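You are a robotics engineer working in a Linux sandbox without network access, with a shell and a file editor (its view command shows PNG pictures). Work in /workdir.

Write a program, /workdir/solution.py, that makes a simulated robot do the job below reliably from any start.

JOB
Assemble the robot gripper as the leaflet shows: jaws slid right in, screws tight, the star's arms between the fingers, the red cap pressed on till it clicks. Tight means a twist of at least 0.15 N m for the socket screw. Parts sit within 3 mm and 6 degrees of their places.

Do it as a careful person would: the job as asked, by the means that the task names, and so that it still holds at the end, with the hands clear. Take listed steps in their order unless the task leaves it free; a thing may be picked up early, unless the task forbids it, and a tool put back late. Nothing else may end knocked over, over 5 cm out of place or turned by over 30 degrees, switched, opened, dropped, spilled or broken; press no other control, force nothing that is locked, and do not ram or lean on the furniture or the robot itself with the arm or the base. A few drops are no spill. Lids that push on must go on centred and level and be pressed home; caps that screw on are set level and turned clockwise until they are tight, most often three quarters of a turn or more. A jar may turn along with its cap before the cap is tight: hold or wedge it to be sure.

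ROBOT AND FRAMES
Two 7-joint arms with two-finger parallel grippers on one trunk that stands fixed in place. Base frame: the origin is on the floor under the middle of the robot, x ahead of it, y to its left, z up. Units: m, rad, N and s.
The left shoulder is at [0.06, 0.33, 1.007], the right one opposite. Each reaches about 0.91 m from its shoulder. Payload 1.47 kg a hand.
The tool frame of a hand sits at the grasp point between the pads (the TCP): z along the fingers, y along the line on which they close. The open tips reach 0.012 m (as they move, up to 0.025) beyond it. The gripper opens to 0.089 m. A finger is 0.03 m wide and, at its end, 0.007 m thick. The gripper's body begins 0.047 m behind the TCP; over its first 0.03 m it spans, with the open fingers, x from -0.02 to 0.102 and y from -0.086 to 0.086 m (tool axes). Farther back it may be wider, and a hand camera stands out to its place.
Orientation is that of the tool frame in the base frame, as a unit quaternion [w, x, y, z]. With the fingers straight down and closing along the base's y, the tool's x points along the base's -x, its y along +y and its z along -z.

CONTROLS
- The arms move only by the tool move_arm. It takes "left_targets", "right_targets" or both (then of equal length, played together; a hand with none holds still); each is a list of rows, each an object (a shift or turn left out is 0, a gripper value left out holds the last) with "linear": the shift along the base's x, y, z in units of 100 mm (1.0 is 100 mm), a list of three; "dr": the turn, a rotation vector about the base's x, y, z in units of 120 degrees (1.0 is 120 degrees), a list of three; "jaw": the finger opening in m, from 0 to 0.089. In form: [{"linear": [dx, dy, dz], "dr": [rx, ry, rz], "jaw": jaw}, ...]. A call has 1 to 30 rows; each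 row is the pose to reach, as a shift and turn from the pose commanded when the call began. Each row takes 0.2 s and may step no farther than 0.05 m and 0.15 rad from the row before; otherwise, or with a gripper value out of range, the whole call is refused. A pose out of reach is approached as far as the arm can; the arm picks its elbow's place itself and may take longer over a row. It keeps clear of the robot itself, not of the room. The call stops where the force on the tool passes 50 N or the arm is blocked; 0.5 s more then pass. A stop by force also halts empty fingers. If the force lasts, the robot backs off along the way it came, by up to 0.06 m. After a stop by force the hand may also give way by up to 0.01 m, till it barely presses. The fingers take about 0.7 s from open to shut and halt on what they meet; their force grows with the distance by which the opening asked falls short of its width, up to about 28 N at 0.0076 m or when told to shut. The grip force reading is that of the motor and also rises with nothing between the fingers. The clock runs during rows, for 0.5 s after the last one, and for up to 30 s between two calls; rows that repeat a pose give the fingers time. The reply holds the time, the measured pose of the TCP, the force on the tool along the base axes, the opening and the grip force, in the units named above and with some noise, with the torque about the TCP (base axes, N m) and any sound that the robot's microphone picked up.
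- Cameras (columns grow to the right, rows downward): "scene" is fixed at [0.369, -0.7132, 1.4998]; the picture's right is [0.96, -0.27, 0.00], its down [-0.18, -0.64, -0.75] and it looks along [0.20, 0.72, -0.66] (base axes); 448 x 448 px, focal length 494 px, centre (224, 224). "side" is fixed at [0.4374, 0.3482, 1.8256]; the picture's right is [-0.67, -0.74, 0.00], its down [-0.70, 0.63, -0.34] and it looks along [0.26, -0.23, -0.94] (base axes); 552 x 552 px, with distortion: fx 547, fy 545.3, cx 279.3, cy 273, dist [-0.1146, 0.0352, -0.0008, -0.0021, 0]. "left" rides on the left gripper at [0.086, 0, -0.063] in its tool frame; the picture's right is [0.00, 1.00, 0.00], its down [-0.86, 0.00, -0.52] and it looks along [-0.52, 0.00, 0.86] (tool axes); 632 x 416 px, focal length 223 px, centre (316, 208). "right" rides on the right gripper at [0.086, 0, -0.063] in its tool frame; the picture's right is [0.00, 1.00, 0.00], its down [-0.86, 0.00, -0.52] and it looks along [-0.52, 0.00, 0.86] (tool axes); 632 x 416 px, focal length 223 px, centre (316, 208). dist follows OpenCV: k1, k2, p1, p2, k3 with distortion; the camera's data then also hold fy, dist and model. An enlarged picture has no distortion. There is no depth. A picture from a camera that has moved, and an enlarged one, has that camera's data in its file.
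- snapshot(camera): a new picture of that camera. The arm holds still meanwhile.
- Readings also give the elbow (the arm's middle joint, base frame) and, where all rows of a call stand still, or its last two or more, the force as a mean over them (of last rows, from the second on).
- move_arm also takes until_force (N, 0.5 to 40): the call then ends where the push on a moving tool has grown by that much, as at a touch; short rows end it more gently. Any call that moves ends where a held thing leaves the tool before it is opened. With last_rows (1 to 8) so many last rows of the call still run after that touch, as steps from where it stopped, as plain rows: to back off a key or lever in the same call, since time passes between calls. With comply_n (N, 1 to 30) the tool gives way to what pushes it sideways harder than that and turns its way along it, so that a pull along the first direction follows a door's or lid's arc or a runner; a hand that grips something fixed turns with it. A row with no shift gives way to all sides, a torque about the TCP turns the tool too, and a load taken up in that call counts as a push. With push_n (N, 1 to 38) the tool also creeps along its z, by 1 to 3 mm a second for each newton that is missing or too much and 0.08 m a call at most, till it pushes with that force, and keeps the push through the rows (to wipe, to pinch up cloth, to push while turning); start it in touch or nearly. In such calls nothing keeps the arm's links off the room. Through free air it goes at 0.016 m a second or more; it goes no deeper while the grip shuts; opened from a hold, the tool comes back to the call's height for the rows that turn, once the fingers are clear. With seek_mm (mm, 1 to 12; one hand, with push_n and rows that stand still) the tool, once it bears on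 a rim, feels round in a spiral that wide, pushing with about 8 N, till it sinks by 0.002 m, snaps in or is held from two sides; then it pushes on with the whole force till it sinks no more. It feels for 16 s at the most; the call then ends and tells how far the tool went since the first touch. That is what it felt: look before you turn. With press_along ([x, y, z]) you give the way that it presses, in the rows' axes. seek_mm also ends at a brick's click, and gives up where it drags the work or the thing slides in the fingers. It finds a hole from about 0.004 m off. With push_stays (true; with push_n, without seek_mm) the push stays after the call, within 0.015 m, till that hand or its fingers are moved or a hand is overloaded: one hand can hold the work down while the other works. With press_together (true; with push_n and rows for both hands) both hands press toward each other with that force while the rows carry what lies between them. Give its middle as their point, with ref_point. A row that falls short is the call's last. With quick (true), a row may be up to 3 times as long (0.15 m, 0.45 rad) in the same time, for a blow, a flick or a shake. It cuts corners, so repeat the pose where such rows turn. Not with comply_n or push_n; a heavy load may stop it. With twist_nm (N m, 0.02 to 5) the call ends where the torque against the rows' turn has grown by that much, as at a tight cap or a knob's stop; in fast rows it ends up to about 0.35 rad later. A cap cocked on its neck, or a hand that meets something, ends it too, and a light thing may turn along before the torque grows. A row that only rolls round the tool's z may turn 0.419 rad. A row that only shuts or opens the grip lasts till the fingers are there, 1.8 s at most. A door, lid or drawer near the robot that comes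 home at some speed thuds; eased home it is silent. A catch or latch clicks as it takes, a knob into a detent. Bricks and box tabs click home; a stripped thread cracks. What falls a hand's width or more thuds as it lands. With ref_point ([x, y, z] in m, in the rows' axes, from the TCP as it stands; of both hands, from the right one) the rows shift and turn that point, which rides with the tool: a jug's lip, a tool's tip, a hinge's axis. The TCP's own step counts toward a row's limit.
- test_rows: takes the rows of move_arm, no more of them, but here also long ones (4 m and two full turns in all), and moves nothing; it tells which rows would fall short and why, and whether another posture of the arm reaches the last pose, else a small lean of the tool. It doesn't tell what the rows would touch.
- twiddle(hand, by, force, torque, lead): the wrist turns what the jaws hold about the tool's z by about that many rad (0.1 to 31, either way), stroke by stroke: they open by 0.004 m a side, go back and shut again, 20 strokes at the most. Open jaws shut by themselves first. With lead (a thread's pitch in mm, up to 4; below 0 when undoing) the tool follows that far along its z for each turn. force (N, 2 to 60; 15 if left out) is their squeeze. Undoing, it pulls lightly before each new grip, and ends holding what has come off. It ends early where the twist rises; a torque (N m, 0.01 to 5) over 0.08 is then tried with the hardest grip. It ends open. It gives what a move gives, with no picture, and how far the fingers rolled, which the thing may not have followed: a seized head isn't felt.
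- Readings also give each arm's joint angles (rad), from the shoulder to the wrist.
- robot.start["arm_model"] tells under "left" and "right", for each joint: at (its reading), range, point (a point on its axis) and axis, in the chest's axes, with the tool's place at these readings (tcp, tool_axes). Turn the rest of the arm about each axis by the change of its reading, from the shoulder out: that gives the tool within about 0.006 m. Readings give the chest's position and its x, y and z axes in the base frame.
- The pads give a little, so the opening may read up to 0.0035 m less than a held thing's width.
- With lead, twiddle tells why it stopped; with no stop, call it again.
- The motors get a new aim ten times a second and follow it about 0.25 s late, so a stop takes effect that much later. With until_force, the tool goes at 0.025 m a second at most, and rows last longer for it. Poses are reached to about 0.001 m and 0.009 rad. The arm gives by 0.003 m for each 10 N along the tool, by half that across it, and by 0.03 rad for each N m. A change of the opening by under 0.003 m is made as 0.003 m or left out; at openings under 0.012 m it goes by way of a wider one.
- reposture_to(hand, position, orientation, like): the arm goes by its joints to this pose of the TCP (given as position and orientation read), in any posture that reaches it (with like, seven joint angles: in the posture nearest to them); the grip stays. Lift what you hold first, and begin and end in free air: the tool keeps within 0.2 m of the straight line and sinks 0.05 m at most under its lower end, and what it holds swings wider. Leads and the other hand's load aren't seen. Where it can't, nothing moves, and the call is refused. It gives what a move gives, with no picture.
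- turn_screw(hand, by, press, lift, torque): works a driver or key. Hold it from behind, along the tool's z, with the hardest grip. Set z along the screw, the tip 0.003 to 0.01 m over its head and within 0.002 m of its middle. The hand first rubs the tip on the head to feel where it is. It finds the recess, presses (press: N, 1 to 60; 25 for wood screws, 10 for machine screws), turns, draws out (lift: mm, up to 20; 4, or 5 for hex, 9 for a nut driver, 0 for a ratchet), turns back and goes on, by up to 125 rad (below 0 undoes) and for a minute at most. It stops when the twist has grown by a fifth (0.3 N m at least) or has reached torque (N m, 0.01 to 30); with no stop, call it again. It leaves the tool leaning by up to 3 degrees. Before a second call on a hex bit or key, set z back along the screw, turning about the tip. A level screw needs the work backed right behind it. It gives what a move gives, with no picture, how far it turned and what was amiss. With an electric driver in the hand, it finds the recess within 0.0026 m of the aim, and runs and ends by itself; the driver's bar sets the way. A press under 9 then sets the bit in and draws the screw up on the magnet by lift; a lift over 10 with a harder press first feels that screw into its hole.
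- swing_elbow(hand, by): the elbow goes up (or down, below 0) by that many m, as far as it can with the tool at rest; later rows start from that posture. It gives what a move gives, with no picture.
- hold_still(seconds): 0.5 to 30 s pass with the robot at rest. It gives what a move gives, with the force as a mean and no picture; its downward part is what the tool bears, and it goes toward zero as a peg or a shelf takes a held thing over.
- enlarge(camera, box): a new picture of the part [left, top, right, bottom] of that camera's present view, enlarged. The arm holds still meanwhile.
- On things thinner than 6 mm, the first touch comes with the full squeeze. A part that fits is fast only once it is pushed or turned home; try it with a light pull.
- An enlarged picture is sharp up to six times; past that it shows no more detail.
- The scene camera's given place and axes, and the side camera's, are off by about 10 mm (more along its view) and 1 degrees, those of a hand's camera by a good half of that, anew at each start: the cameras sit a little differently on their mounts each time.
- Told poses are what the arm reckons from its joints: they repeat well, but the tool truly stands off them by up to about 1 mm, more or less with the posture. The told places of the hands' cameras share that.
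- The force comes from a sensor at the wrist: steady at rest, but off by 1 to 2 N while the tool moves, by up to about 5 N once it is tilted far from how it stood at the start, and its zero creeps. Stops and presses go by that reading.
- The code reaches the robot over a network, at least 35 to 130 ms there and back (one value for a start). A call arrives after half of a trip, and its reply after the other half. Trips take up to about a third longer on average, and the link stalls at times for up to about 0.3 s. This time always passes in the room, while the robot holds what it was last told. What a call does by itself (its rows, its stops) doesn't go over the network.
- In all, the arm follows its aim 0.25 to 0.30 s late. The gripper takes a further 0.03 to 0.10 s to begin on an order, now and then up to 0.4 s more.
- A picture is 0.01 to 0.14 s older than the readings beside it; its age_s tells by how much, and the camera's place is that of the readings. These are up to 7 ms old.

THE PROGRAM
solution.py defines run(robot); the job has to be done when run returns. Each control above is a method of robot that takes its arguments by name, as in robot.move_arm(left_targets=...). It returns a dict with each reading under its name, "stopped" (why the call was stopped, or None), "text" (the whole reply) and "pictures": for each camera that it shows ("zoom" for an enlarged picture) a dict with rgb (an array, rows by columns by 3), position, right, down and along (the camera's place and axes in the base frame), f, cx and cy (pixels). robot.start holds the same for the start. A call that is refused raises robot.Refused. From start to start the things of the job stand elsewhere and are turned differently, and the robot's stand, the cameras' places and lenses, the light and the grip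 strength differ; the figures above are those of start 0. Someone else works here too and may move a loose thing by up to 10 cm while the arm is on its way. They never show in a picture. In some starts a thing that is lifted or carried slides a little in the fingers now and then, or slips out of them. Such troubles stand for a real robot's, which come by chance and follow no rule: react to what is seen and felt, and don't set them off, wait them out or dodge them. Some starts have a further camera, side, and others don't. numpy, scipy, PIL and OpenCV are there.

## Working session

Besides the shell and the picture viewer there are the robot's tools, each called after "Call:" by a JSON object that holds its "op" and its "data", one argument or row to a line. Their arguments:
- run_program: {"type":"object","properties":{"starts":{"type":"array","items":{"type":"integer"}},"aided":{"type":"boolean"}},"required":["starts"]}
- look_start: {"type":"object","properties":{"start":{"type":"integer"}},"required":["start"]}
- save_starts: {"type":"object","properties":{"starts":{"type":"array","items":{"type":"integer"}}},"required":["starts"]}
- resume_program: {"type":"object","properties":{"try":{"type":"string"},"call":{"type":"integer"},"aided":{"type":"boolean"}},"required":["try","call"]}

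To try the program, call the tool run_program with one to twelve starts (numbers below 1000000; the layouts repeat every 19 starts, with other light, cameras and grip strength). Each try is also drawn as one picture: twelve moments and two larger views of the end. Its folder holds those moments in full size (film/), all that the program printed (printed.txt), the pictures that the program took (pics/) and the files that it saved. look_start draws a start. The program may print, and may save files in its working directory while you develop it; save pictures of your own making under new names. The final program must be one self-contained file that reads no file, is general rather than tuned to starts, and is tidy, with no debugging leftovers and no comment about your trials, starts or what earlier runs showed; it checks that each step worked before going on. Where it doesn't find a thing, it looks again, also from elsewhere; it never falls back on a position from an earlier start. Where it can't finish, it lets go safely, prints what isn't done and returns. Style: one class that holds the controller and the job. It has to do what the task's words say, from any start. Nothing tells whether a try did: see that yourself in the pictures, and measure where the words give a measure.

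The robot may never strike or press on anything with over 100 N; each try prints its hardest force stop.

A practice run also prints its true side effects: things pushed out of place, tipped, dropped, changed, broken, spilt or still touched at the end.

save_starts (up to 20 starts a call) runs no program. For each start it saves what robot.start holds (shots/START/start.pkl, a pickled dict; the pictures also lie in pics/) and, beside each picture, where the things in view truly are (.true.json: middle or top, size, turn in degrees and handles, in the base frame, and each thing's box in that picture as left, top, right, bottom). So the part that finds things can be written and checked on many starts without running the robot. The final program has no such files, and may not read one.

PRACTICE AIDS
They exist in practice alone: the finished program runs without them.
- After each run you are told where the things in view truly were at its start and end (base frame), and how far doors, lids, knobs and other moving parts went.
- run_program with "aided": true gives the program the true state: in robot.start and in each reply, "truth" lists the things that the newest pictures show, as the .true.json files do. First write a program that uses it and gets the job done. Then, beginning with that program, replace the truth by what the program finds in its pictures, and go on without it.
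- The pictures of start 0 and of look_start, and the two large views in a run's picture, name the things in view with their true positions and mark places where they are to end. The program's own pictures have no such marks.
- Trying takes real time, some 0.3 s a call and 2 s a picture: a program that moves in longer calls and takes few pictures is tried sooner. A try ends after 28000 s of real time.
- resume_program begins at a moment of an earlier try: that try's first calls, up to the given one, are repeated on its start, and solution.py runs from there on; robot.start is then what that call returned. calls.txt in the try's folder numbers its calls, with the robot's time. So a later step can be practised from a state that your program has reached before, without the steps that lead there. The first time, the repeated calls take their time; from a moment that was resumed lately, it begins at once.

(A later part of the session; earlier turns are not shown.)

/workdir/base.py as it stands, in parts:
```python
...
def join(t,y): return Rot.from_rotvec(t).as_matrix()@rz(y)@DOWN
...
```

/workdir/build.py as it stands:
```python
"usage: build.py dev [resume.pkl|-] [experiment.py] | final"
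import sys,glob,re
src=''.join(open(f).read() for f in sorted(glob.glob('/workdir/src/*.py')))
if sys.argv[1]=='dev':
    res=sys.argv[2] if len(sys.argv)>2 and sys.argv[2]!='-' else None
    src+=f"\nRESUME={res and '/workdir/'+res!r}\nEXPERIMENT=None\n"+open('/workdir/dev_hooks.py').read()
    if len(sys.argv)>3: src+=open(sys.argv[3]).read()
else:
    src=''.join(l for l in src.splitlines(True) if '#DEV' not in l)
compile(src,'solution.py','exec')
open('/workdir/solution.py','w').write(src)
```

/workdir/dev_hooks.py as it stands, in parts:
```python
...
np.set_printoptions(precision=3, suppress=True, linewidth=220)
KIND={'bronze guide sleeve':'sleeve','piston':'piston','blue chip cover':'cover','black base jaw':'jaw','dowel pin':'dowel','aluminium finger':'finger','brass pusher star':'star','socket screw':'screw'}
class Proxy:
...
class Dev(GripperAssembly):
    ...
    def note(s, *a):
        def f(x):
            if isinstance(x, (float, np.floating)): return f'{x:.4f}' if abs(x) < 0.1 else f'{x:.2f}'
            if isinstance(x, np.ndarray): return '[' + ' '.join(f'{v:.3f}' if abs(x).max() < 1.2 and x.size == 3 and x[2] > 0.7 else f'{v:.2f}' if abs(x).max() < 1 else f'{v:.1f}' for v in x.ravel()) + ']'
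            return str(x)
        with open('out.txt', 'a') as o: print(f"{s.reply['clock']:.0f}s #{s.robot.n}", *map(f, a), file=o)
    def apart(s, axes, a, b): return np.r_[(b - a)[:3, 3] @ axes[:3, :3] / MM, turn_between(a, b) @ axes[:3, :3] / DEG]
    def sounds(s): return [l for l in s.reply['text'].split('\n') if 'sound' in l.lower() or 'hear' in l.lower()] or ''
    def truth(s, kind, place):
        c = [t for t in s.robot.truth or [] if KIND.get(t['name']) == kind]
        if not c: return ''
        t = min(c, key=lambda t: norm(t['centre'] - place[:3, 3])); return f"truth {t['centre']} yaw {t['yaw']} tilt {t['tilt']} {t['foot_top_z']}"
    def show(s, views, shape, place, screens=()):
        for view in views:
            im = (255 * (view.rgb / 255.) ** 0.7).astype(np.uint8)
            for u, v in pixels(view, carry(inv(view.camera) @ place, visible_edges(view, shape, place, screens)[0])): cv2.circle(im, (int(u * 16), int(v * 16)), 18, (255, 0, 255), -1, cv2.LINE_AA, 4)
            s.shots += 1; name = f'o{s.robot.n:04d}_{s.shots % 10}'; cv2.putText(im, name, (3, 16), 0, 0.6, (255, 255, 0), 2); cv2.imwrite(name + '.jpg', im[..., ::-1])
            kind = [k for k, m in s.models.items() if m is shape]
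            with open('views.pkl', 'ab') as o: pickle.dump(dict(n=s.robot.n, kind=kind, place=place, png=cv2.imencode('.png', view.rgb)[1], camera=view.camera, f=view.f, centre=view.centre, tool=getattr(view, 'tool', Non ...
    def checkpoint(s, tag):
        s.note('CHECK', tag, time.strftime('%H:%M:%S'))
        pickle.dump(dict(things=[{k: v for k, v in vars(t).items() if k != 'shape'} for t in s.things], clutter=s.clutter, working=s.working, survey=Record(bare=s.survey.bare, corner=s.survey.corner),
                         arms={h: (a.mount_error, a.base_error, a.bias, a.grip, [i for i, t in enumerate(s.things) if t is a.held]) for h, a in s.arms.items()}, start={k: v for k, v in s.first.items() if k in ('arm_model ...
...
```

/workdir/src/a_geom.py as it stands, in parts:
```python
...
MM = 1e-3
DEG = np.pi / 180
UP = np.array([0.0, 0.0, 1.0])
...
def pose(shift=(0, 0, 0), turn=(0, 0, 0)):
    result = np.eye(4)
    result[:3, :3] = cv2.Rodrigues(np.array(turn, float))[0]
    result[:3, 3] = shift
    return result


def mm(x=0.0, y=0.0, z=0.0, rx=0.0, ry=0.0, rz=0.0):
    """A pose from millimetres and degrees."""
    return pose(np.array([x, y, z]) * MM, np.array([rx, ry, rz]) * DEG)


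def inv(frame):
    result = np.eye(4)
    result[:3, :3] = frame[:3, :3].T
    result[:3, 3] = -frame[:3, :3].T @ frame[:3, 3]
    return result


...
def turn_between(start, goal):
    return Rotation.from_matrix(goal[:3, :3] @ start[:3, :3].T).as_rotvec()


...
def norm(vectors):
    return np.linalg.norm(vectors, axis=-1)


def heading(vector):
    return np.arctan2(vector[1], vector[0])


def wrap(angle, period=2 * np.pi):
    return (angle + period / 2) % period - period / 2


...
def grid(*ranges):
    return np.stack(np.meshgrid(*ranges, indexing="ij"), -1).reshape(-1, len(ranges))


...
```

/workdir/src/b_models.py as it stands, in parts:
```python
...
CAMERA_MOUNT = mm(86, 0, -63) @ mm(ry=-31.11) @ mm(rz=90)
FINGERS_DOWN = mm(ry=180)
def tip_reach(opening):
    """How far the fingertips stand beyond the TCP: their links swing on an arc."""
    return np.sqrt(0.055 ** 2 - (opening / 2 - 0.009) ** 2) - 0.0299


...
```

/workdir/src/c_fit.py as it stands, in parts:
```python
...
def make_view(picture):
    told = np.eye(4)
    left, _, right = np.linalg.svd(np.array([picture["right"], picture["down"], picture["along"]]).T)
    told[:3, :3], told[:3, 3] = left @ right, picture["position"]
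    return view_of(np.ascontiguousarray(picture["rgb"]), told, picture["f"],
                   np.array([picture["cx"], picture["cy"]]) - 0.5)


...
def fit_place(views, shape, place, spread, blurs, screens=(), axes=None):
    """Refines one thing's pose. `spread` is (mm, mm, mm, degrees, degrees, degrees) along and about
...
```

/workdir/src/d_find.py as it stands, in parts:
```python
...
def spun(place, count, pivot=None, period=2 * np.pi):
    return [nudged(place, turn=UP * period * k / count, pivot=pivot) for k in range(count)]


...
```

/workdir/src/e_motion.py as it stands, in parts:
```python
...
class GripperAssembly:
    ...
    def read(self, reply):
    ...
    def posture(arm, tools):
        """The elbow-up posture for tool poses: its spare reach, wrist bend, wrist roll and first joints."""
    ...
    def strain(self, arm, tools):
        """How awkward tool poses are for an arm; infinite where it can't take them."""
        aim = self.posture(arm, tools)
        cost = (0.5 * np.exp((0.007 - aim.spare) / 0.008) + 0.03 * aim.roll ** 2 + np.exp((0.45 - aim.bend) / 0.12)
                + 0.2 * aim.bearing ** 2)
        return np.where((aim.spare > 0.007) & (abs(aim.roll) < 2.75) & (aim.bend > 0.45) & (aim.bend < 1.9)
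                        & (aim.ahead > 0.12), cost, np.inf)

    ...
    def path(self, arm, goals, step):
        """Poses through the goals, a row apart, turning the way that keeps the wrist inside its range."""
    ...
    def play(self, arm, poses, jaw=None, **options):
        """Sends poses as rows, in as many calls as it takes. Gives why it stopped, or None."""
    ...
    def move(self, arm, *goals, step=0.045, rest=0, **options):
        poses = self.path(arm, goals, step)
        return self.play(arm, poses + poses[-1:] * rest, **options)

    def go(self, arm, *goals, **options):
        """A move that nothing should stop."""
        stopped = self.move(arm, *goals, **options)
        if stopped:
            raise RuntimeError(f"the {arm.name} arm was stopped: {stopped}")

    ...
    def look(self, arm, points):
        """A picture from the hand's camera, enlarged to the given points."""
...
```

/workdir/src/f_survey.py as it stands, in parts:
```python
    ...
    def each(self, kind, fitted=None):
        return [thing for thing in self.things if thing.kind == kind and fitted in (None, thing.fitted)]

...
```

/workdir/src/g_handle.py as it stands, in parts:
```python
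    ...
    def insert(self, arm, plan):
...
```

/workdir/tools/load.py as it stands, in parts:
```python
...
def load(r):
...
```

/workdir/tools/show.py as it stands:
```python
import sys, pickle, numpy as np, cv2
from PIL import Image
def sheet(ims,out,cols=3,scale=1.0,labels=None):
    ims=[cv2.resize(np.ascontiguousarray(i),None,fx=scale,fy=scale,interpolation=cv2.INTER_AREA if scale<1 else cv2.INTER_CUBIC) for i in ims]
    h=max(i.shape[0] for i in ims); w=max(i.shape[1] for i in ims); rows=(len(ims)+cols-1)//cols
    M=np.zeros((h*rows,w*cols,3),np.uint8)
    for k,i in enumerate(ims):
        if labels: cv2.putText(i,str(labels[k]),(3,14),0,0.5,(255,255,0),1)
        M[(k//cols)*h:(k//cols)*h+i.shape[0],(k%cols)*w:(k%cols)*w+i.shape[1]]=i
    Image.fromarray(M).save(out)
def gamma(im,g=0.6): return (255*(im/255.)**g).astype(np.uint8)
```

View /workdir/v/a.png

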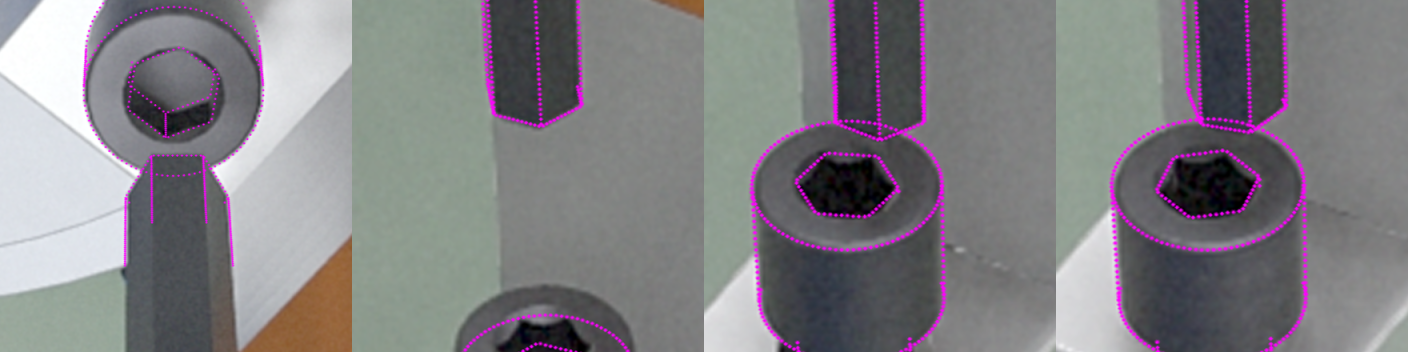

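```bash
cd /workdir && sed -i "s/'socket screw':'screw'}/'socket screw':'screw','tee handle hex key':'key','red retaining cap':'cap'}/" dev_hooks.py && cat > e1.py <<'E'
def EXPERIMENT(j):
    B = j.body.place; arm = j.arms['right']; key = arm.held; L = j.arms['left']
    screw = j.each('screw', True)[0]
    def spy():
        j.show([j.look(L, screw.place[:3, 3] + grid([-0.012, 0.012], [-0.012, 0.012], [0.01, 0.05]))], key.shape, arm.tool @ arm.grip)
    def state(tag): j.note(tag, j.apart(np.eye(4), pose(head), pose((arm.tool @ arm.grip)[:3, 3]))[:3], round(heading((arm.tool @ arm.grip)[:3, 0]) / DEG), arm.force, arm.torque, arm.joints[6], j.reply['stopped'], j.sounds())
    def at(point, yaw): return pose(point, UP * yaw) @ inv(arm.grip)
    head = screw.place[:3, 3] + UP * 0.0278
    j.robot.snapshot(camera='right'); j.note([t for t in j.robot.truth if 'key' in t['name'] or 'cap' in t['name']], (arm.tool @ arm.grip)[:3, 3], j.bench)
    yaw0 = heading((arm.tool @ arm.grip)[:3, 0]); roll = j.posture(arm, arm.tool).roll
    # touch the rim for the length
    j.go(arm, at(head + (0, 0.005, 0.008), yaw0), step=0.01, rest=1); state('over rim')
    j.move(arm, at(head + (0, 0.005, -0.002), yaw0), step=0.0007, until_force=1.5); state('touch')
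    z = (arm.tool @ arm.grip)[2, 3] - head[2]; arm.grip = arm.grip @ pose(-UP * z)
    first = yaw0 - roll + 2.6
    j.go(arm, at(head + (0, 0.005, 0.012), yaw0), at(head + UP * 0.014, first), rest=1)
    view = j.look(arm, head + grid([-0.008, 0.008], [-0.008, 0.008], [-0.005, 0.025]))
    tip, m = fit_place([view], j.models['tip'], arm.tool @ arm.grip, (1, 1, 0, 0, 0, 1), (1, .5, .25, .12)); j.note('tip', (tip - arm.tool @ arm.grip)[:3, 3] / MM, m)
    arm.grip = inv(arm.tool) @ tip
    s, m = fit_place([view], screw.shape, screw.place, (2, 2, 0, 0, 0, 0), (1.5, .7, .3, .15), [(key.shape, tip)]); j.note('screw', (s - screw.place)[:3, 3] / MM, m)
    s, m = max((fit_place([view], j.models['socket'], q, (0, 0, 0, 0, 0, 15), (.3, .15, .1), [(key.shape, tip)]) for q in spun(s, 4, period=60 * DEG)), key=lambda f: f[1])
    j.show([view], j.models['socket'], s); head = s[:3, 3] + UP * 0.0278
    first += wrap(heading(s[:3, 0]) - first + 15 * DEG, 60 * DEG) - 15 * DEG
    for k in range(3): j.go(arm, at(head + UP * 0.0015, first), step=0.01, rest=1); state('settle')
    for k in range(8):
        j.move(arm, at(head - UP * 0.007, first), step=0.001, until_force=3); state('in')
        if k < 2: spy()
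        deep = head[2] - (arm.tool @ arm.grip)[2, 3] - 0.0004; n = 31; sweep = 245 * DEG
        j.play(arm, [at(head - UP * (deep + 0.00125 * a / 6.283), first - a) for a in sweep * np.arange(1, n + 1) / n], twist_nm=0.25); state('turned')
        stopped = j.reply['stopped']
        j.robot.snapshot(camera='right'); j.note(j.truth('screw', screw.place), j.truth('jaw', screw.place))
        if stopped: break
        head = head - UP * 0.00125 * 240 / 360
        j.go(arm, at(head + UP * 0.004, first - sweep), step=0.003); state('out')
        j.go(arm, at(head + UP * 0.003, first), rest=1); state('back')
        j.go(arm, at(head + UP * 0.0015, first), rest=1); state('settle')
    spy()
    j.checkpoint('turned')
E
python3 build.py dev runs/011_start13/state_350.pkl e1.py
```

```text
(no output)
```

Call:
{"op": "resume_program", "data": {
  "try": "011_start13",
  "call": 350,
  "aided": true
}}

```text
start 13: the program ran to its end; ended at 793 s after 76 calls; force stops 0; side effects: gripper key is still touched; picture: runs/012_start13/film.png
truly, at the start (base frame, m): bronze guide sleeve middle [0.485, -0.026, 0.752], turned -166.0 degrees; piston middle [0.64, 0.213, 0.796], turned -175.0 degrees; blue chip cover middle [0.697, -0.29, 0.748], turned -131.0 degrees; black base jaw middle [0.561, -0.039, 0.755], turned -2.0 degrees; dowel pin middle [0.522, -0.462, 0.751], turned -138.0 degrees; aluminium finger middle [0.492, 0.039, 0.771], turned -16.0 degrees; black base jaw middle [0.398, 0.008, 0.755], turned 99.0 degrees; dowel pin middle [0.524, -0.38, 0.751], turned 117.0 degrees; aluminium finger middle [0.644, 0.116, 0.771], turned 153.0 degrees; black base jaw middle [0.457, 0.166, 0.755], turned -156.0 degrees; dowel pin middle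 [0.344, -0.442, 0.751], turned 99.0 degrees; aluminium finger middle [0.539, 0.178, 0.771], turned -33.0 degrees; brass pusher star middle [0.53, -0.522, 0.747], turned -77.0 degrees; socket screw middle [0.465, -0.355, 0.758], turned -90.0 degrees; socket screw middle [0.465, -0.395, 0.758], turned -90.0 degrees; socket screw middle [0.465, -0.435, 0.758], turned -90.0 degrees
truly, at the end (base frame, m): piston middle [0.56, -0.15, 0.835], turned -154.0 degrees; blue chip cover middle [0.559, -0.15, 0.832], turned -139.0 degrees; black base jaw middle [0.599, -0.15, 0.821], turned 0.0 degrees; aluminium finger middle [0.604, -0.149, 0.868], turned 0.0 degrees; black base jaw middle [0.541, -0.116, 0.821], turned 120.0 degrees; dowel pin middle [0.534, -0.104, 0.836], turned 146.0 degrees; aluminium finger middle [0.438, -0.036, 0.752], turned -18.0 degrees; black base jaw middle [0.54, -0.184, 0.821], turned -120.0 degrees; aluminium finger middle [0.537, -0.189, 0.868], turned -120.0 degrees; brass pusher star middle [0.53, -0.522, 0.747], turned -77.0 degrees; socket screw middle [0.542, -0.18, 0.848], turned 92.0 degrees; socket screw middle [0.594, -0.15, 0.85], turned -82.0 degrees; socket screw middle [0.465, -0.435, 0.758], turned -90.0 degrees; red retaining cap middle [0.539, -0.426, 0.748], turned -72.0 degrees; tee handle hex key middle [0.542, -0.179, 0.919], turned 153.0 degrees; leaflet middle [0.891, -0.177, 0.873], turned -89.0 degrees
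```

```bash
cd /workdir; sed 's/; the commanded pose.*got//; s/(right hand): the force on the tool changed by as much as was asked/F/' runs/012_start13/out.txt | cut -c1-600
```

```text
628s #352 [{'name': 'red retaining cap', 'centre': [0.539, -0.426, 0.748], 'size': [0.02, 0.02, 0.016], 'yaw': -72.0, 'tilt': 0, 'foot_top_z': [0.74, 0.756]}, {'name': 'tee handle hex key', 'centre': [0.543, -0.18, 0.941], 'size': [0.076, 0.02, 0.124], 'yaw': 9.0, 'tilt': 0, 'foot_top_z': [0.879, 1.004]}] [0.544 -0.179 0.884] 0.74
629s #353 over rim [-0.0 5.6 8.2] -171 [0.40 -0.20 -0.40] [0.05 0.06 0.01] 0.19 None 
631s #354 touch [-0.3 5.6 5.0] -171 [0.50 0.00 0.40] [0.02 0.06 0.01] 0.19 stopped in row 7 F 
636s #356 tip [0.81 -0.06 0.00] 0.69
636s #356 screw [-0.88 -0.15 0.00] 0.61
638s #357 settle [0.2 0.6 1.4] -26 [0.30 -0.10 -0.30] [0.03 0.07 0.01] -2.34 None 
639s #358 settle [-0.083 -0.358 1.098] -27 [0.30 -0.30 -0.50] [0.05 0.07 0.01] -2.33 None 
640s #359 settle [-0.9 0.0 2.2] -27 [0.20 -0.20 -0.30] [0.04 0.05 0.01] -2.33 None 
642s #360 in [1.0 -0.1 -2.1] -26 [0.30 -0.30 0.40] [0.01 0.03 0.01] -2.34 stopped in row 8 F 
650s #363 turned [0.4 -0.1 -2.6] 88 [1.0 0.8 -0.4] [0.15 0.00 0.01] 1.92 None 
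650s #364 truth [0.543, -0.18, 0.849] yaw 95.0 tilt 0 [0.836, 0.863] truth [0.54, -0.184, 0.821] yaw -122.0 tilt 0 [0.806, 0.837]
651s #365 out [2.7 0.4 7.9] 88 [-0.1 0.1 1.5] [-0.01 0.02 0.00] 1.92 None 
658s #367 back [-0.25 -0.59 -0.16] -26 [1.4 -2.3 0.1] [-0.24 -0.14 -0.01] -2.35 None 
660s #368 settle [-0.33 0.17 -0.07] -26 [1.0 -2.8 -1.3] [-0.26 -0.06 -0.01] -2.35 None 
661s #369 in [0.75 0.17 -0.36] -27 [0.7 -1.4 -0.5] [-0.07 0.00 0.00] -2.34 stopped in row 5 F 
669s #372 turned [-0.2 -1.0 -0.7] 88 [0.60 -0.60 0.30] [-0.10 -0.19 0.01] 1.92 None 
669s #373 truth [0.542, -0.181, 0.849] yaw -84.0 tilt 0 [0.835, 0.863] truth [0.54, -0.185, 0.822] yaw -122.0 tilt 0 [0.806, 0.837]
670s #374 out [-1.4 -0.3 1.0] 88 [1.3 -1.3 -7.7] [-0.09 -0.11 0.02] 1.91 None 
678s #376 back [0.1 0.3 5.9] -27 [0.40 -0.30 -0.60] [0.06 0.08 0.00] -2.34 None 
679s #377 settle [-0.1 -1.3 2.0] -27 [0.00 -0.40 0.20] [-0.02 0.05 0.01] -2.35 None 
680s #378 in [0.2 -1.5 1.8] -27 [0.10 -0.70 0.30] [-0.05 0.07 0.00] -2.35 stopped in row 3 F 
688s #380 turned [0.9 1.8 2.7] 88 [0.00 -0.80 0.00] [0.02 0.05 -0.01] 1.91 None 
688s #381 truth [0.543, -0.179, 0.848] yaw 151.0 tilt 0 [0.834, 0.862] truth [0.54, -0.184, 0.821] yaw -120.0 tilt 0 [0.806, 0.837]
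689s #382 out [-0.1 0.2 3.1] 88 [0.10 -0.30 -0.60] [0.06 0.05 0.00] 1.91 None 
698s #384 back [-0.3 0.2 3.1] -26 [0.30 -0.30 -0.50] [0.05 0.02 0.00] -2.37 None 
699s #385 settle [0.4 0.3 2.1] -27 [0.2 -1.5 1.2] [-0.04 0.02 0.00] -2.35 None 
701s #386 in [0.1 0.2 -1.3] -27 [0.40 -0.60 0.40] [0.04 0.01 -0.01] -2.35 stopped in row 6 F 
708s #388 turned [0.1 0.4 -2.1] 89 [1.0 -0.7 -0.2] [-0.01 -0.08 0.01] 1.90 None 
708s #389 truth [0.543, -0.18, 0.847] yaw -84.0 tilt 0 [0.834, 0.861] truth [0.54, -0.184, 0.821] yaw -121.0 tilt 0 [0.806, 0.837]
709s #390 out [-0.594 -0.865 0.730] 88 [1.7 -0.2 -8.2] [0.02 -0.11 0.01] 1.91 None 
717s #392 back [0.5 -0.4 6.8] -27 [0.30 -0.70 0.00] [-0.01 0.01 0.00] -2.35 None 
718s #393 settle [0.8 -0.8 6.5] -27 [-0.7 -2.1 6.7] [-0.13 0.13 0.01] -2.35 None 
720s #394 in [0.6 -1.4 5.6] -27 [0.0 -0.8 -1.0] [-0.04 0.06 0.01] -2.35 stopped in row 4 F 
727s #396 turned [-1.4 -0.2 6.1] 88 [1.3 -0.9 0.1] [0.00 -0.06 0.01] 1.90 None 
727s #397 truth [0.542, -0.181, 0.847] yaw -147.0 tilt 0 [0.833, 0.861] truth [0.539, -0.185, 0.822] yaw -120.0 tilt 0 [0.806, 0.837]
728s #398 out [-1.0 0.1 3.3] 89 [0.60 -0.40 0.00] [0.04 -0.02 0.00] 1.90 None 
736s #400 back [0.2 -1.7 3.9] -27 [1.0 -2.3 2.6] [-0.19 -0.01 -0.01] -2.34 None 
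737s #401 settle [0.1 -1.4 3.8] -27 [0.6 -3.2 5.6] [-0.30 0.05 -0.01] -2.35 None 
738s #402 in [0.3 -1.1 3.8] -27 [1.1 -2.0 0.3] [-0.16 -0.09 -0.01] -2.35 stopped in row 4 F 
746s #404 turned [-0.2 0.5 3.2] 88 [2.0 0.1 -0.6] [0.13 -0.16 0.02] 1.91 None 
746s #405 truth [0.542, -0.18, 0.847] yaw -145.0 tilt 1 [0.834, 0.861] truth [0.54, -0.185, 0.822] yaw -122.0 tilt 1 [0.806, 0.837]
747s #406 out [-0.1 -0.0 3.9] 88 [1.0 0.5 -0.2] [0.15 -0.05 0.01] 1.90 None 
754s #408 back [0.0 -1.7 4.7] -26 [1.9 -2.3 3.1] [-0.18 -0.19 -0.01] -2.35 None 
756s #409 settle [0.4 -1.6 4.6] -27 [0.2 -3.3 7.9] [-0.31 0.05 -0.02] -2.35 None 
757s #410 in [0.3 -1.0 4.6] -27 [2.8 -1.7 0.8] [-0.12 -0.28 -0.01] -2.35 stopped in row 3 F 
764s #412 turned [-0.8 0.6 4.2] 88 [2.6 -0.3 -0.7] [0.10 -0.24 0.01] 1.91 None 
764s #413 truth [0.542, -0.18, 0.847] yaw -145.0 tilt 1 [0.834, 0.861] truth [0.54, -0.184, 0.822] yaw -121.0 tilt 1 [0.806, 0.838]
765s #414 out [0.1 -0.1 4.8] 88 [1.8 0.5 1.2] [0.08 -0.15 0.00] 1.91 None 
773s #416 back [0.6 -0.7 5.5] -26 [0.2 -1.3 6.8] [-0.08 0.08 -0.02] -2.35 None 
774s #417 settle [0.6 -0.3 5.3] -27 [-1.2 -2.8 12.2] [-0.24 0.17 0.00] -2.36 None 
775s #418 in [0.7 0.1 5.3] -27 [1.5 -0.7 1.2] [0.02 -0.13 0.00] -2.36 stopped in row 4 F 
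783s #420 turned [0.2 -0.0 4.6] 88 [1.8 0.2 -0.3] [0.14 -0.14 0.01] 1.91 None 
783s #421 truth [0.543, -0.18, 0.847] yaw -145.0 tilt 0 [0.833, 0.861] truth [0.54, -0.184, 0.822] yaw -122.0 tilt 0 [0.806, 0.837]
784s #422 out [-0.2 0.2 5.5] 89 [1.7 0.1 1.5] [0.13 -0.19 0.00] 1.90 None 
792s #424 back [0.4 -0.1 6.1] -27 [-0.8 -0.7 8.0] [0.05 0.17 -0.01] -2.35 None 
793s #425 settle [0.6 0.1 6.1] -27 [-2.5 -0.9 15.2] [0.00 0.33 -0.01] -2.35 None 
793s #426 CHECK turned 03:01:47
```

```bash
cd /workdir && cat > e1.py <<'E'
def EXPERIMENT(j):
    arm = j.arms['right']; R = j.robot
    def exact():
        v = make_view(R.enlarge(camera='right', box=[300, 200, 400, 266])['pictures']['zoom']); return v.told @ inv(CAMERA_MOUNT)
    j.read(R.move_arm(right_targets=[{'linear': [0, 0, 0.3]}])); j.read(R.hold_still(seconds=3))
    P0 = arm.told.copy(); T0 = exact(); cmd = np.zeros(3)
    j.note(R.r.enlarge(camera='right', box=[300, 200, 400, 266])['pictures']['zoom']['along'], j.reply['right_orientation']); R.n += 1
    for d in [(0,0,0),(0,0,0),(1,0,0),(0.3,0,0),(0.3,0,0),(-0.3,0,0),(-0.3,0,0),(0,0.5,0),(0,-0.5,0),(0,0,-3),(0,0,-3),(0,0,6),(0,0,-6),(0,0,6),(20,0,0),(-20,0,0),(0,20,0),(0,-20,0),(0,0,20),(0,0,-20)]:
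        d = np.array(d) * MM; cmd += d; n = int(norm(d) / 0.005) + 1
        j.read(R.move_arm(right_targets=[{'linear': (d * (k + 1) / n / 0.1).tolist()} for k in range(n)])); out = [(arm.told - P0 - cmd) / MM]
        for t in (0.5, 0.5, 1.5): j.read(R.hold_still(seconds=t)); out.append((arm.told - P0 - cmd) / MM)
        T = exact()
        with open('out.txt', 'a') as o: print(d / MM, *[np.round(x, 1) for x in out], np.round(turn_between(T0, T) * 120, 2), file=o)
E
python3 build.py dev runs/011_start13/state_350.pkl e1.py
```

```text
(no output)
```

Call:
{"op": "resume_program", "data": {
  "try": "011_start13",
  "call": 350
}}

```text
start 13: the program ran to its end; ended at 741 s after 105 calls; force stops 0; side effects: gripper key is still touched; picture: runs/013_start13/film.png
truly, at the start (base frame, m): bronze guide sleeve middle [0.485, -0.026, 0.752], turned -166.0 degrees; piston middle [0.64, 0.213, 0.796], turned -175.0 degrees; blue chip cover middle [0.697, -0.29, 0.748], turned -131.0 degrees; black base jaw middle [0.561, -0.039, 0.755], turned -2.0 degrees; dowel pin middle [0.522, -0.462, 0.751], turned -138.0 degrees; aluminium finger middle [0.492, 0.039, 0.771], turned -16.0 degrees; black base jaw middle [0.398, 0.008, 0.755], turned 99.0 degrees; dowel pin middle [0.524, -0.38, 0.751], turned 117.0 degrees; aluminium finger middle [0.644, 0.116, 0.771], turned 153.0 degrees; black base jaw middle [0.457, 0.166, 0.755], turned -156.0 degrees; dowel pin middle [0.344, -0.442, 0.751], turned 99.0 degrees; aluminium finger middle [0.539, 0.178, 0.771], turned -33.0 degrees; brass pusher star middle [0.53, -0.522, 0.747], turned -77.0 degrees; socket screw middle [0.465, -0.355, 0.758], turned -90.0 degrees; socket screw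 middle [0.465, -0.395, 0.758], turned -90.0 degrees; socket screw middle [0.465, -0.435, 0.758], turned -90.0 degrees
truly, at the end (base frame, m): bronze guide sleeve middle [0.56, -0.15, 0.792], turned 169.0 degrees; piston middle [0.56, -0.15, 0.835], turned -154.0 degrees; blue chip cover middle [0.56, -0.15, 0.832], turned -138.0 degrees; black base jaw middle [0.599, -0.15, 0.821], turned 0.0 degrees; aluminium finger middle [0.604, -0.149, 0.868], turned 0.0 degrees; black base jaw middle [0.541, -0.116, 0.821], turned 120.0 degrees; dowel pin middle [0.534, -0.104, 0.836], turned 146.0 degrees; aluminium finger middle [0.438, -0.036, 0.752], turned -18.0 degrees; black base jaw middle [0.541, -0.184, 0.821], turned -120.0 degrees; aluminium finger middle [0.538, -0.189, 0.868], turned -121.0 degrees; brass pusher star middle [0.53, -0.522, 0.747], turned -77.0 degrees; socket screw middle [0.543, -0.179, 0.85], turned -30.0 degrees; socket screw middle [0.594, -0.15, 0.85], turned -82.0 degrees; socket screw middle [0.465, -0.435, 0.758], turned -90.0 degrees; red retaining cap middle [0.539, -0.426, 0.748], turned -72.0 degrees; tee handle hex key middle [0.545, -0.18, 0.971], turned 9.0 degrees
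```

```bash
cd /workdir; cat runs/013_start13/out.txt | cut -c1-300
```

```text
633s #354 [-0.51 -0.08 -0.86] [-0.001, 0.997, 0.079, 0.0]
[0. 0. 0.] [0. 0. 0.] [0. 0. 0.] [0. 0. 0.] [0.  0.1 0. ] [ 0. -0.  0.]
[0. 0. 0.] [0. 0. 0.] [0.  0.1 0. ] [0. 0. 0.] [0. 0. 0.] [ 0.01 -0.01 -0.  ]
[1. 0. 0.] [ 0.5  0.7 -0.3] [ 0.4  0.5 -0.4] [ 0.4  0.5 -0.4] [ 0.4  0.5 -0.4] [-0.01 -0.02 -0.  ]
[0.3 0.  0. ] [ 0.1  0.5 -0.4] [ 0.1  0.5 -0.4] [ 0.1  0.5 -0.4] [ 0.1  0.5 -0.4] [-0.01 -0.01 -0.01]
[0.3 0.  0. ] [0.7 0.2 0.4] [0.6 0.2 0. ] [0.6 0.2 0. ] [0.6 0.2 0. ] [-0.    0.01  0.01]
[-0.3  0.   0. ] [0.9 0.2 0. ] [0.9 0.2 0. ] [0.9 0.2 0. ] [0.9 0.2 0. ] [-0.    0.01  0.01]
[-0.3  0.   0. ] [ 0.2  0.6 -0.1] [0.3 0.6 0. ] [0.3 0.6 0. ] [0.3 0.6 0. ] [-0.02 -0.05 -0.  ]
[0.  0.5 0. ] [0.3 0.1 0. ] [0.3 0.1 0. ] [0.3 0.1 0. ] [0.3 0.1 0. ] [-0.02 -0.05 -0.  ]
[ 0.  -0.5  0. ] [0.3 0.6 0. ] [0.3 0.6 0. ] [0.3 0.6 0. ] [0.3 0.6 0. ] [-0.02 -0.05  0.  ]
[ 0.  0. -3.] [ 0.5  0.7 -0.7] [ 0.6  0.7 -0.5] [ 0.5  0.7 -0.5] [ 0.6  0.7 -0.5] [-0.03 -0.    0.01]
[ 0.  0. -3.] [0.6 0.7 0.4] [0.6 0.6 0.1] [0.6 0.6 0.1] [0.6 0.6 0.2] [-0.02 -0.03  0.  ]
[0. 0. 6.] [ 0.7  0.6 -0.2] [ 0.7  0.6 -0.6] [ 0.7  0.6 -0.5] [ 0.7  0.6 -0.6] [-0.01 -0.03  0.03]
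[ 0.  0. -6.] [ 0.7  0.6 -0.2] [ 0.6  0.6 -0. ] [ 0.6  0.6 -0. ] [ 0.6  0.6 -0. ] [ 0.   -0.01  0.01]
[0. 0. 6.] [ 0.4  0.7 -0.2] [ 0.3  0.7 -0.6] [ 0.3  0.7 -0.6] [ 0.3  0.7 -0.6] [-0.04 -0.01  0.01]
[20.  0.  0.] [0.8 0.6 0. ] [0.6 0.7 0. ] [0.7 0.7 0. ] [0.7 0.7 0. ] [-0.02 -0.03  0.01]
[-20.   0.   0.] [ 0.3  0.3 -0.1] [ 0.5  0.4 -0.1] [ 0.5  0.4 -0.1] [ 0.5  0.4 -0.1] [-0.02 -0.05  0.04]
[ 0. 20.  0.] [ 0.9  0.9 -0.2] [ 0.8  0.5 -0.4] [ 0.9  0.5 -0.4] [ 0.9  0.5 -0.4] [-0.03 -0.02 -0.01]
[  0. -20.   0.] [0.9 0.  0.1] [1.  0.2 0.1] [1.  0.2 0.1] [1.  0.2 0.1] [ 0.01 -0.04 -0.01]
[ 0.  0. 20.] [ 0.7  0.  -0.5] [ 0.8  0.  -0.5] [ 0.8  0.  -0.5] [ 0.8  0.  -0.5] [-0.03 -0.01  0.  ]
[  0.   0. -20.] [ 0.9  0.2 -0.5] [ 0.9  0.3 -0.2] [ 0.9  0.3 -0.3] [ 0.9  0.3 -0.3] [-0.   -0.01  0.01]
```

```bash
cd /workdir && cat > tools/off.py <<'E'
import glob,pickle,sys,time
sys.path.insert(0,'tools')
from show import sheet,gamma
exec(''.join(open(f).read() for f in sorted(glob.glob('src/*.py'))))
np.set_printoptions(precision=3,suppress=True,linewidth=200)
class Off(GripperAssembly):
    def note(s,*a): print(*a)
    def show(s,*a): pass
def job(n=0):
    return Off(Record(start=pickle.load(open(f'shots/{n}/start.pkl','rb'))))
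E
python3 - <<'E'
exec(open('tools/off.py').read())
j=job(); arm=j.arms['right']; print(arm.upper,arm.fore,arm.length,arm.wrist_offset, tip_reach(0.076))
for bx,by in ((0.71,0.05),(0.71,-0.05),(0.66,0.05),(0.66,-0.1),(0.61,0),(0.46,0),(0.51,-0.15)):
  for p in (0,10,15,20,25,30,35,40):
    o=[]
    g=mm(z=114,rz=90)@FINGERS_DOWN@mm(ry=p)@pose(UP*(0.016-tip_reach(0.076)))
    for a in (0,120,240):
        tip=np.array([bx+0.0336*np.cos(a*DEG),by+0.0336*np.sin(a*DEG),0.74+0.135])
        T=np.array([pose(tip,UP*y*DEG)@g for y in range(0,360,2)])
        o.append(2*int(np.isfinite(j.strain(arm,T)).sum()))
    T=np.array([pose((bx+.105,by-.275,0.744+0.055),UP*y*DEG)@g for y in (90,270)])
    print((bx,by),p,o,j.strain(arm,T).round(1),end=' | ')
  print()
E
```

```text
0.29766882604666545 0.35119101639990735 0.24673310000000004 0.07598539790372882 0.016833285782191693
(0.71, 0.05) 0 [0, 0, 0] [inf inf] | (0.71, 0.05) 10 [0, 0, 0] [inf inf] | (0.71, 0.05) 15 [0, 0, 92] [0.3 inf] | (0.71, 0.05) 20 [0, 68, 116] [0.1 inf] | (0.71, 0.05) 25 [44, 94, 128] [0.1 inf] | (0.71, 0.05) 30 [76, 108, 136] [0.4 inf] | (0.71, 0.05) 35 [92, 120, 144] [inf inf] | (0.71, 0.05) 40 [92, 96, 112] [inf inf] | 
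(0.71, -0.05) 0 [0, 0, 0] [inf inf] | (0.71, -0.05) 10 [0, 106, 166] [inf inf] | (0.71, -0.05) 15 [54, 130, 170] [0.1 inf] | (0.71, -0.05) 20 [94, 142, 172] [ 0. inf] | (0.71, -0.05) 25 [114, 150, 174] [0.1 inf] | (0.71, -0.05) 30 [124, 154, 174] [0.6 inf] | (0.71, -0.05) 35 [130, 144, 148] [inf inf] | (0.71, -0.05) 40 [102, 116, 128] [inf inf] | 
(0.66, 0.05) 0 [0, 0, 0] [inf inf] | (0.66, 0.05) 10 [0, 80, 168] [ 0. inf] | (0.66, 0.05) 15 [56, 116, 172] [ 0. inf] | (0.66, 0.05) 20 [96, 132, 172] [0.1 inf] | (0.66, 0.05) 25 [112, 140, 172] [0.3 inf] | (0.66, 0.05) 30 [124, 148, 172] [inf inf] | (0.66, 0.05) 35 [132, 144, 148] [inf inf] | (0.66, 0.05) 40 [104, 112, 132] [inf inf] | 
(0.66, -0.1) 0 [314, 314, 316] [inf inf] | (0.66, -0.1) 10 [182, 282, 312] [ 0. inf] | (0.66, -0.1) 15 [182, 242, 292] [ 0. inf] | (0.66, -0.1) 20 [182, 226, 256] [0.1 inf] | (0.66, -0.1) 25 [178, 214, 240] [0.4 inf] | (0.66, -0.1) 30 [178, 210, 228] [inf inf] | (0.66, -0.1) 35 [148, 168, 180] [inf inf] | (0.66, -0.1) 40 [132, 152, 164] [inf inf] | 
(0.61, 0) 0 [316, 314, 316] [ 0. inf] | (0.61, 0) 10 [192, 266, 312] [ 0. inf] | (0.61, 0) 15 [188, 234, 304] [0.1 inf] | (0.61, 0) 20 [184, 218, 264] [0.2 inf] | (0.61, 0) 25 [184, 210, 244] [0.8 inf] | (0.61, 0) 30 [182, 206, 232] [inf inf] | (0.61, 0) 35 [152, 168, 186] [inf inf] | (0.61, 0) 40 [134, 148, 168] [inf inf] | 
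(0.46, 0) 0 [316, 316, 314] [ 0. inf] | (0.46, 0) 10 [310, 310, 310] [0.1 inf] | (0.46, 0) 15 [308, 308, 306] [0.3 inf] | (0.46, 0) 20 [308, 308, 306] [0.9 inf] | (0.46, 0) 25 [308, 308, 304] [inf inf] | (0.46, 0) 30 [262, 276, 280] [inf inf] | (0.46, 0) 35 [216, 226, 248] [inf inf] | (0.46, 0) 40 [192, 200, 216] [inf inf] | 
(0.51, -0.15) 0 [314, 314, 316] [ 0. inf] | (0.51, -0.15) 10 [310, 310, 308] [0.1 inf] | (0.51, -0.15) 15 [308, 306, 306] [0.2 inf] | (0.51, -0.15) 20 [306, 306, 304] [0.6 inf] | (0.51, -0.15) 25 [306, 302, 302] [inf inf] | (0.51, -0.15) 30 [284, 280, 284] [inf inf] | (0.51, -0.15) 35 [230, 252, 256] [inf inf] | (0.51, -0.15) 40 [204, 220, 230] [inf inf] | 
```

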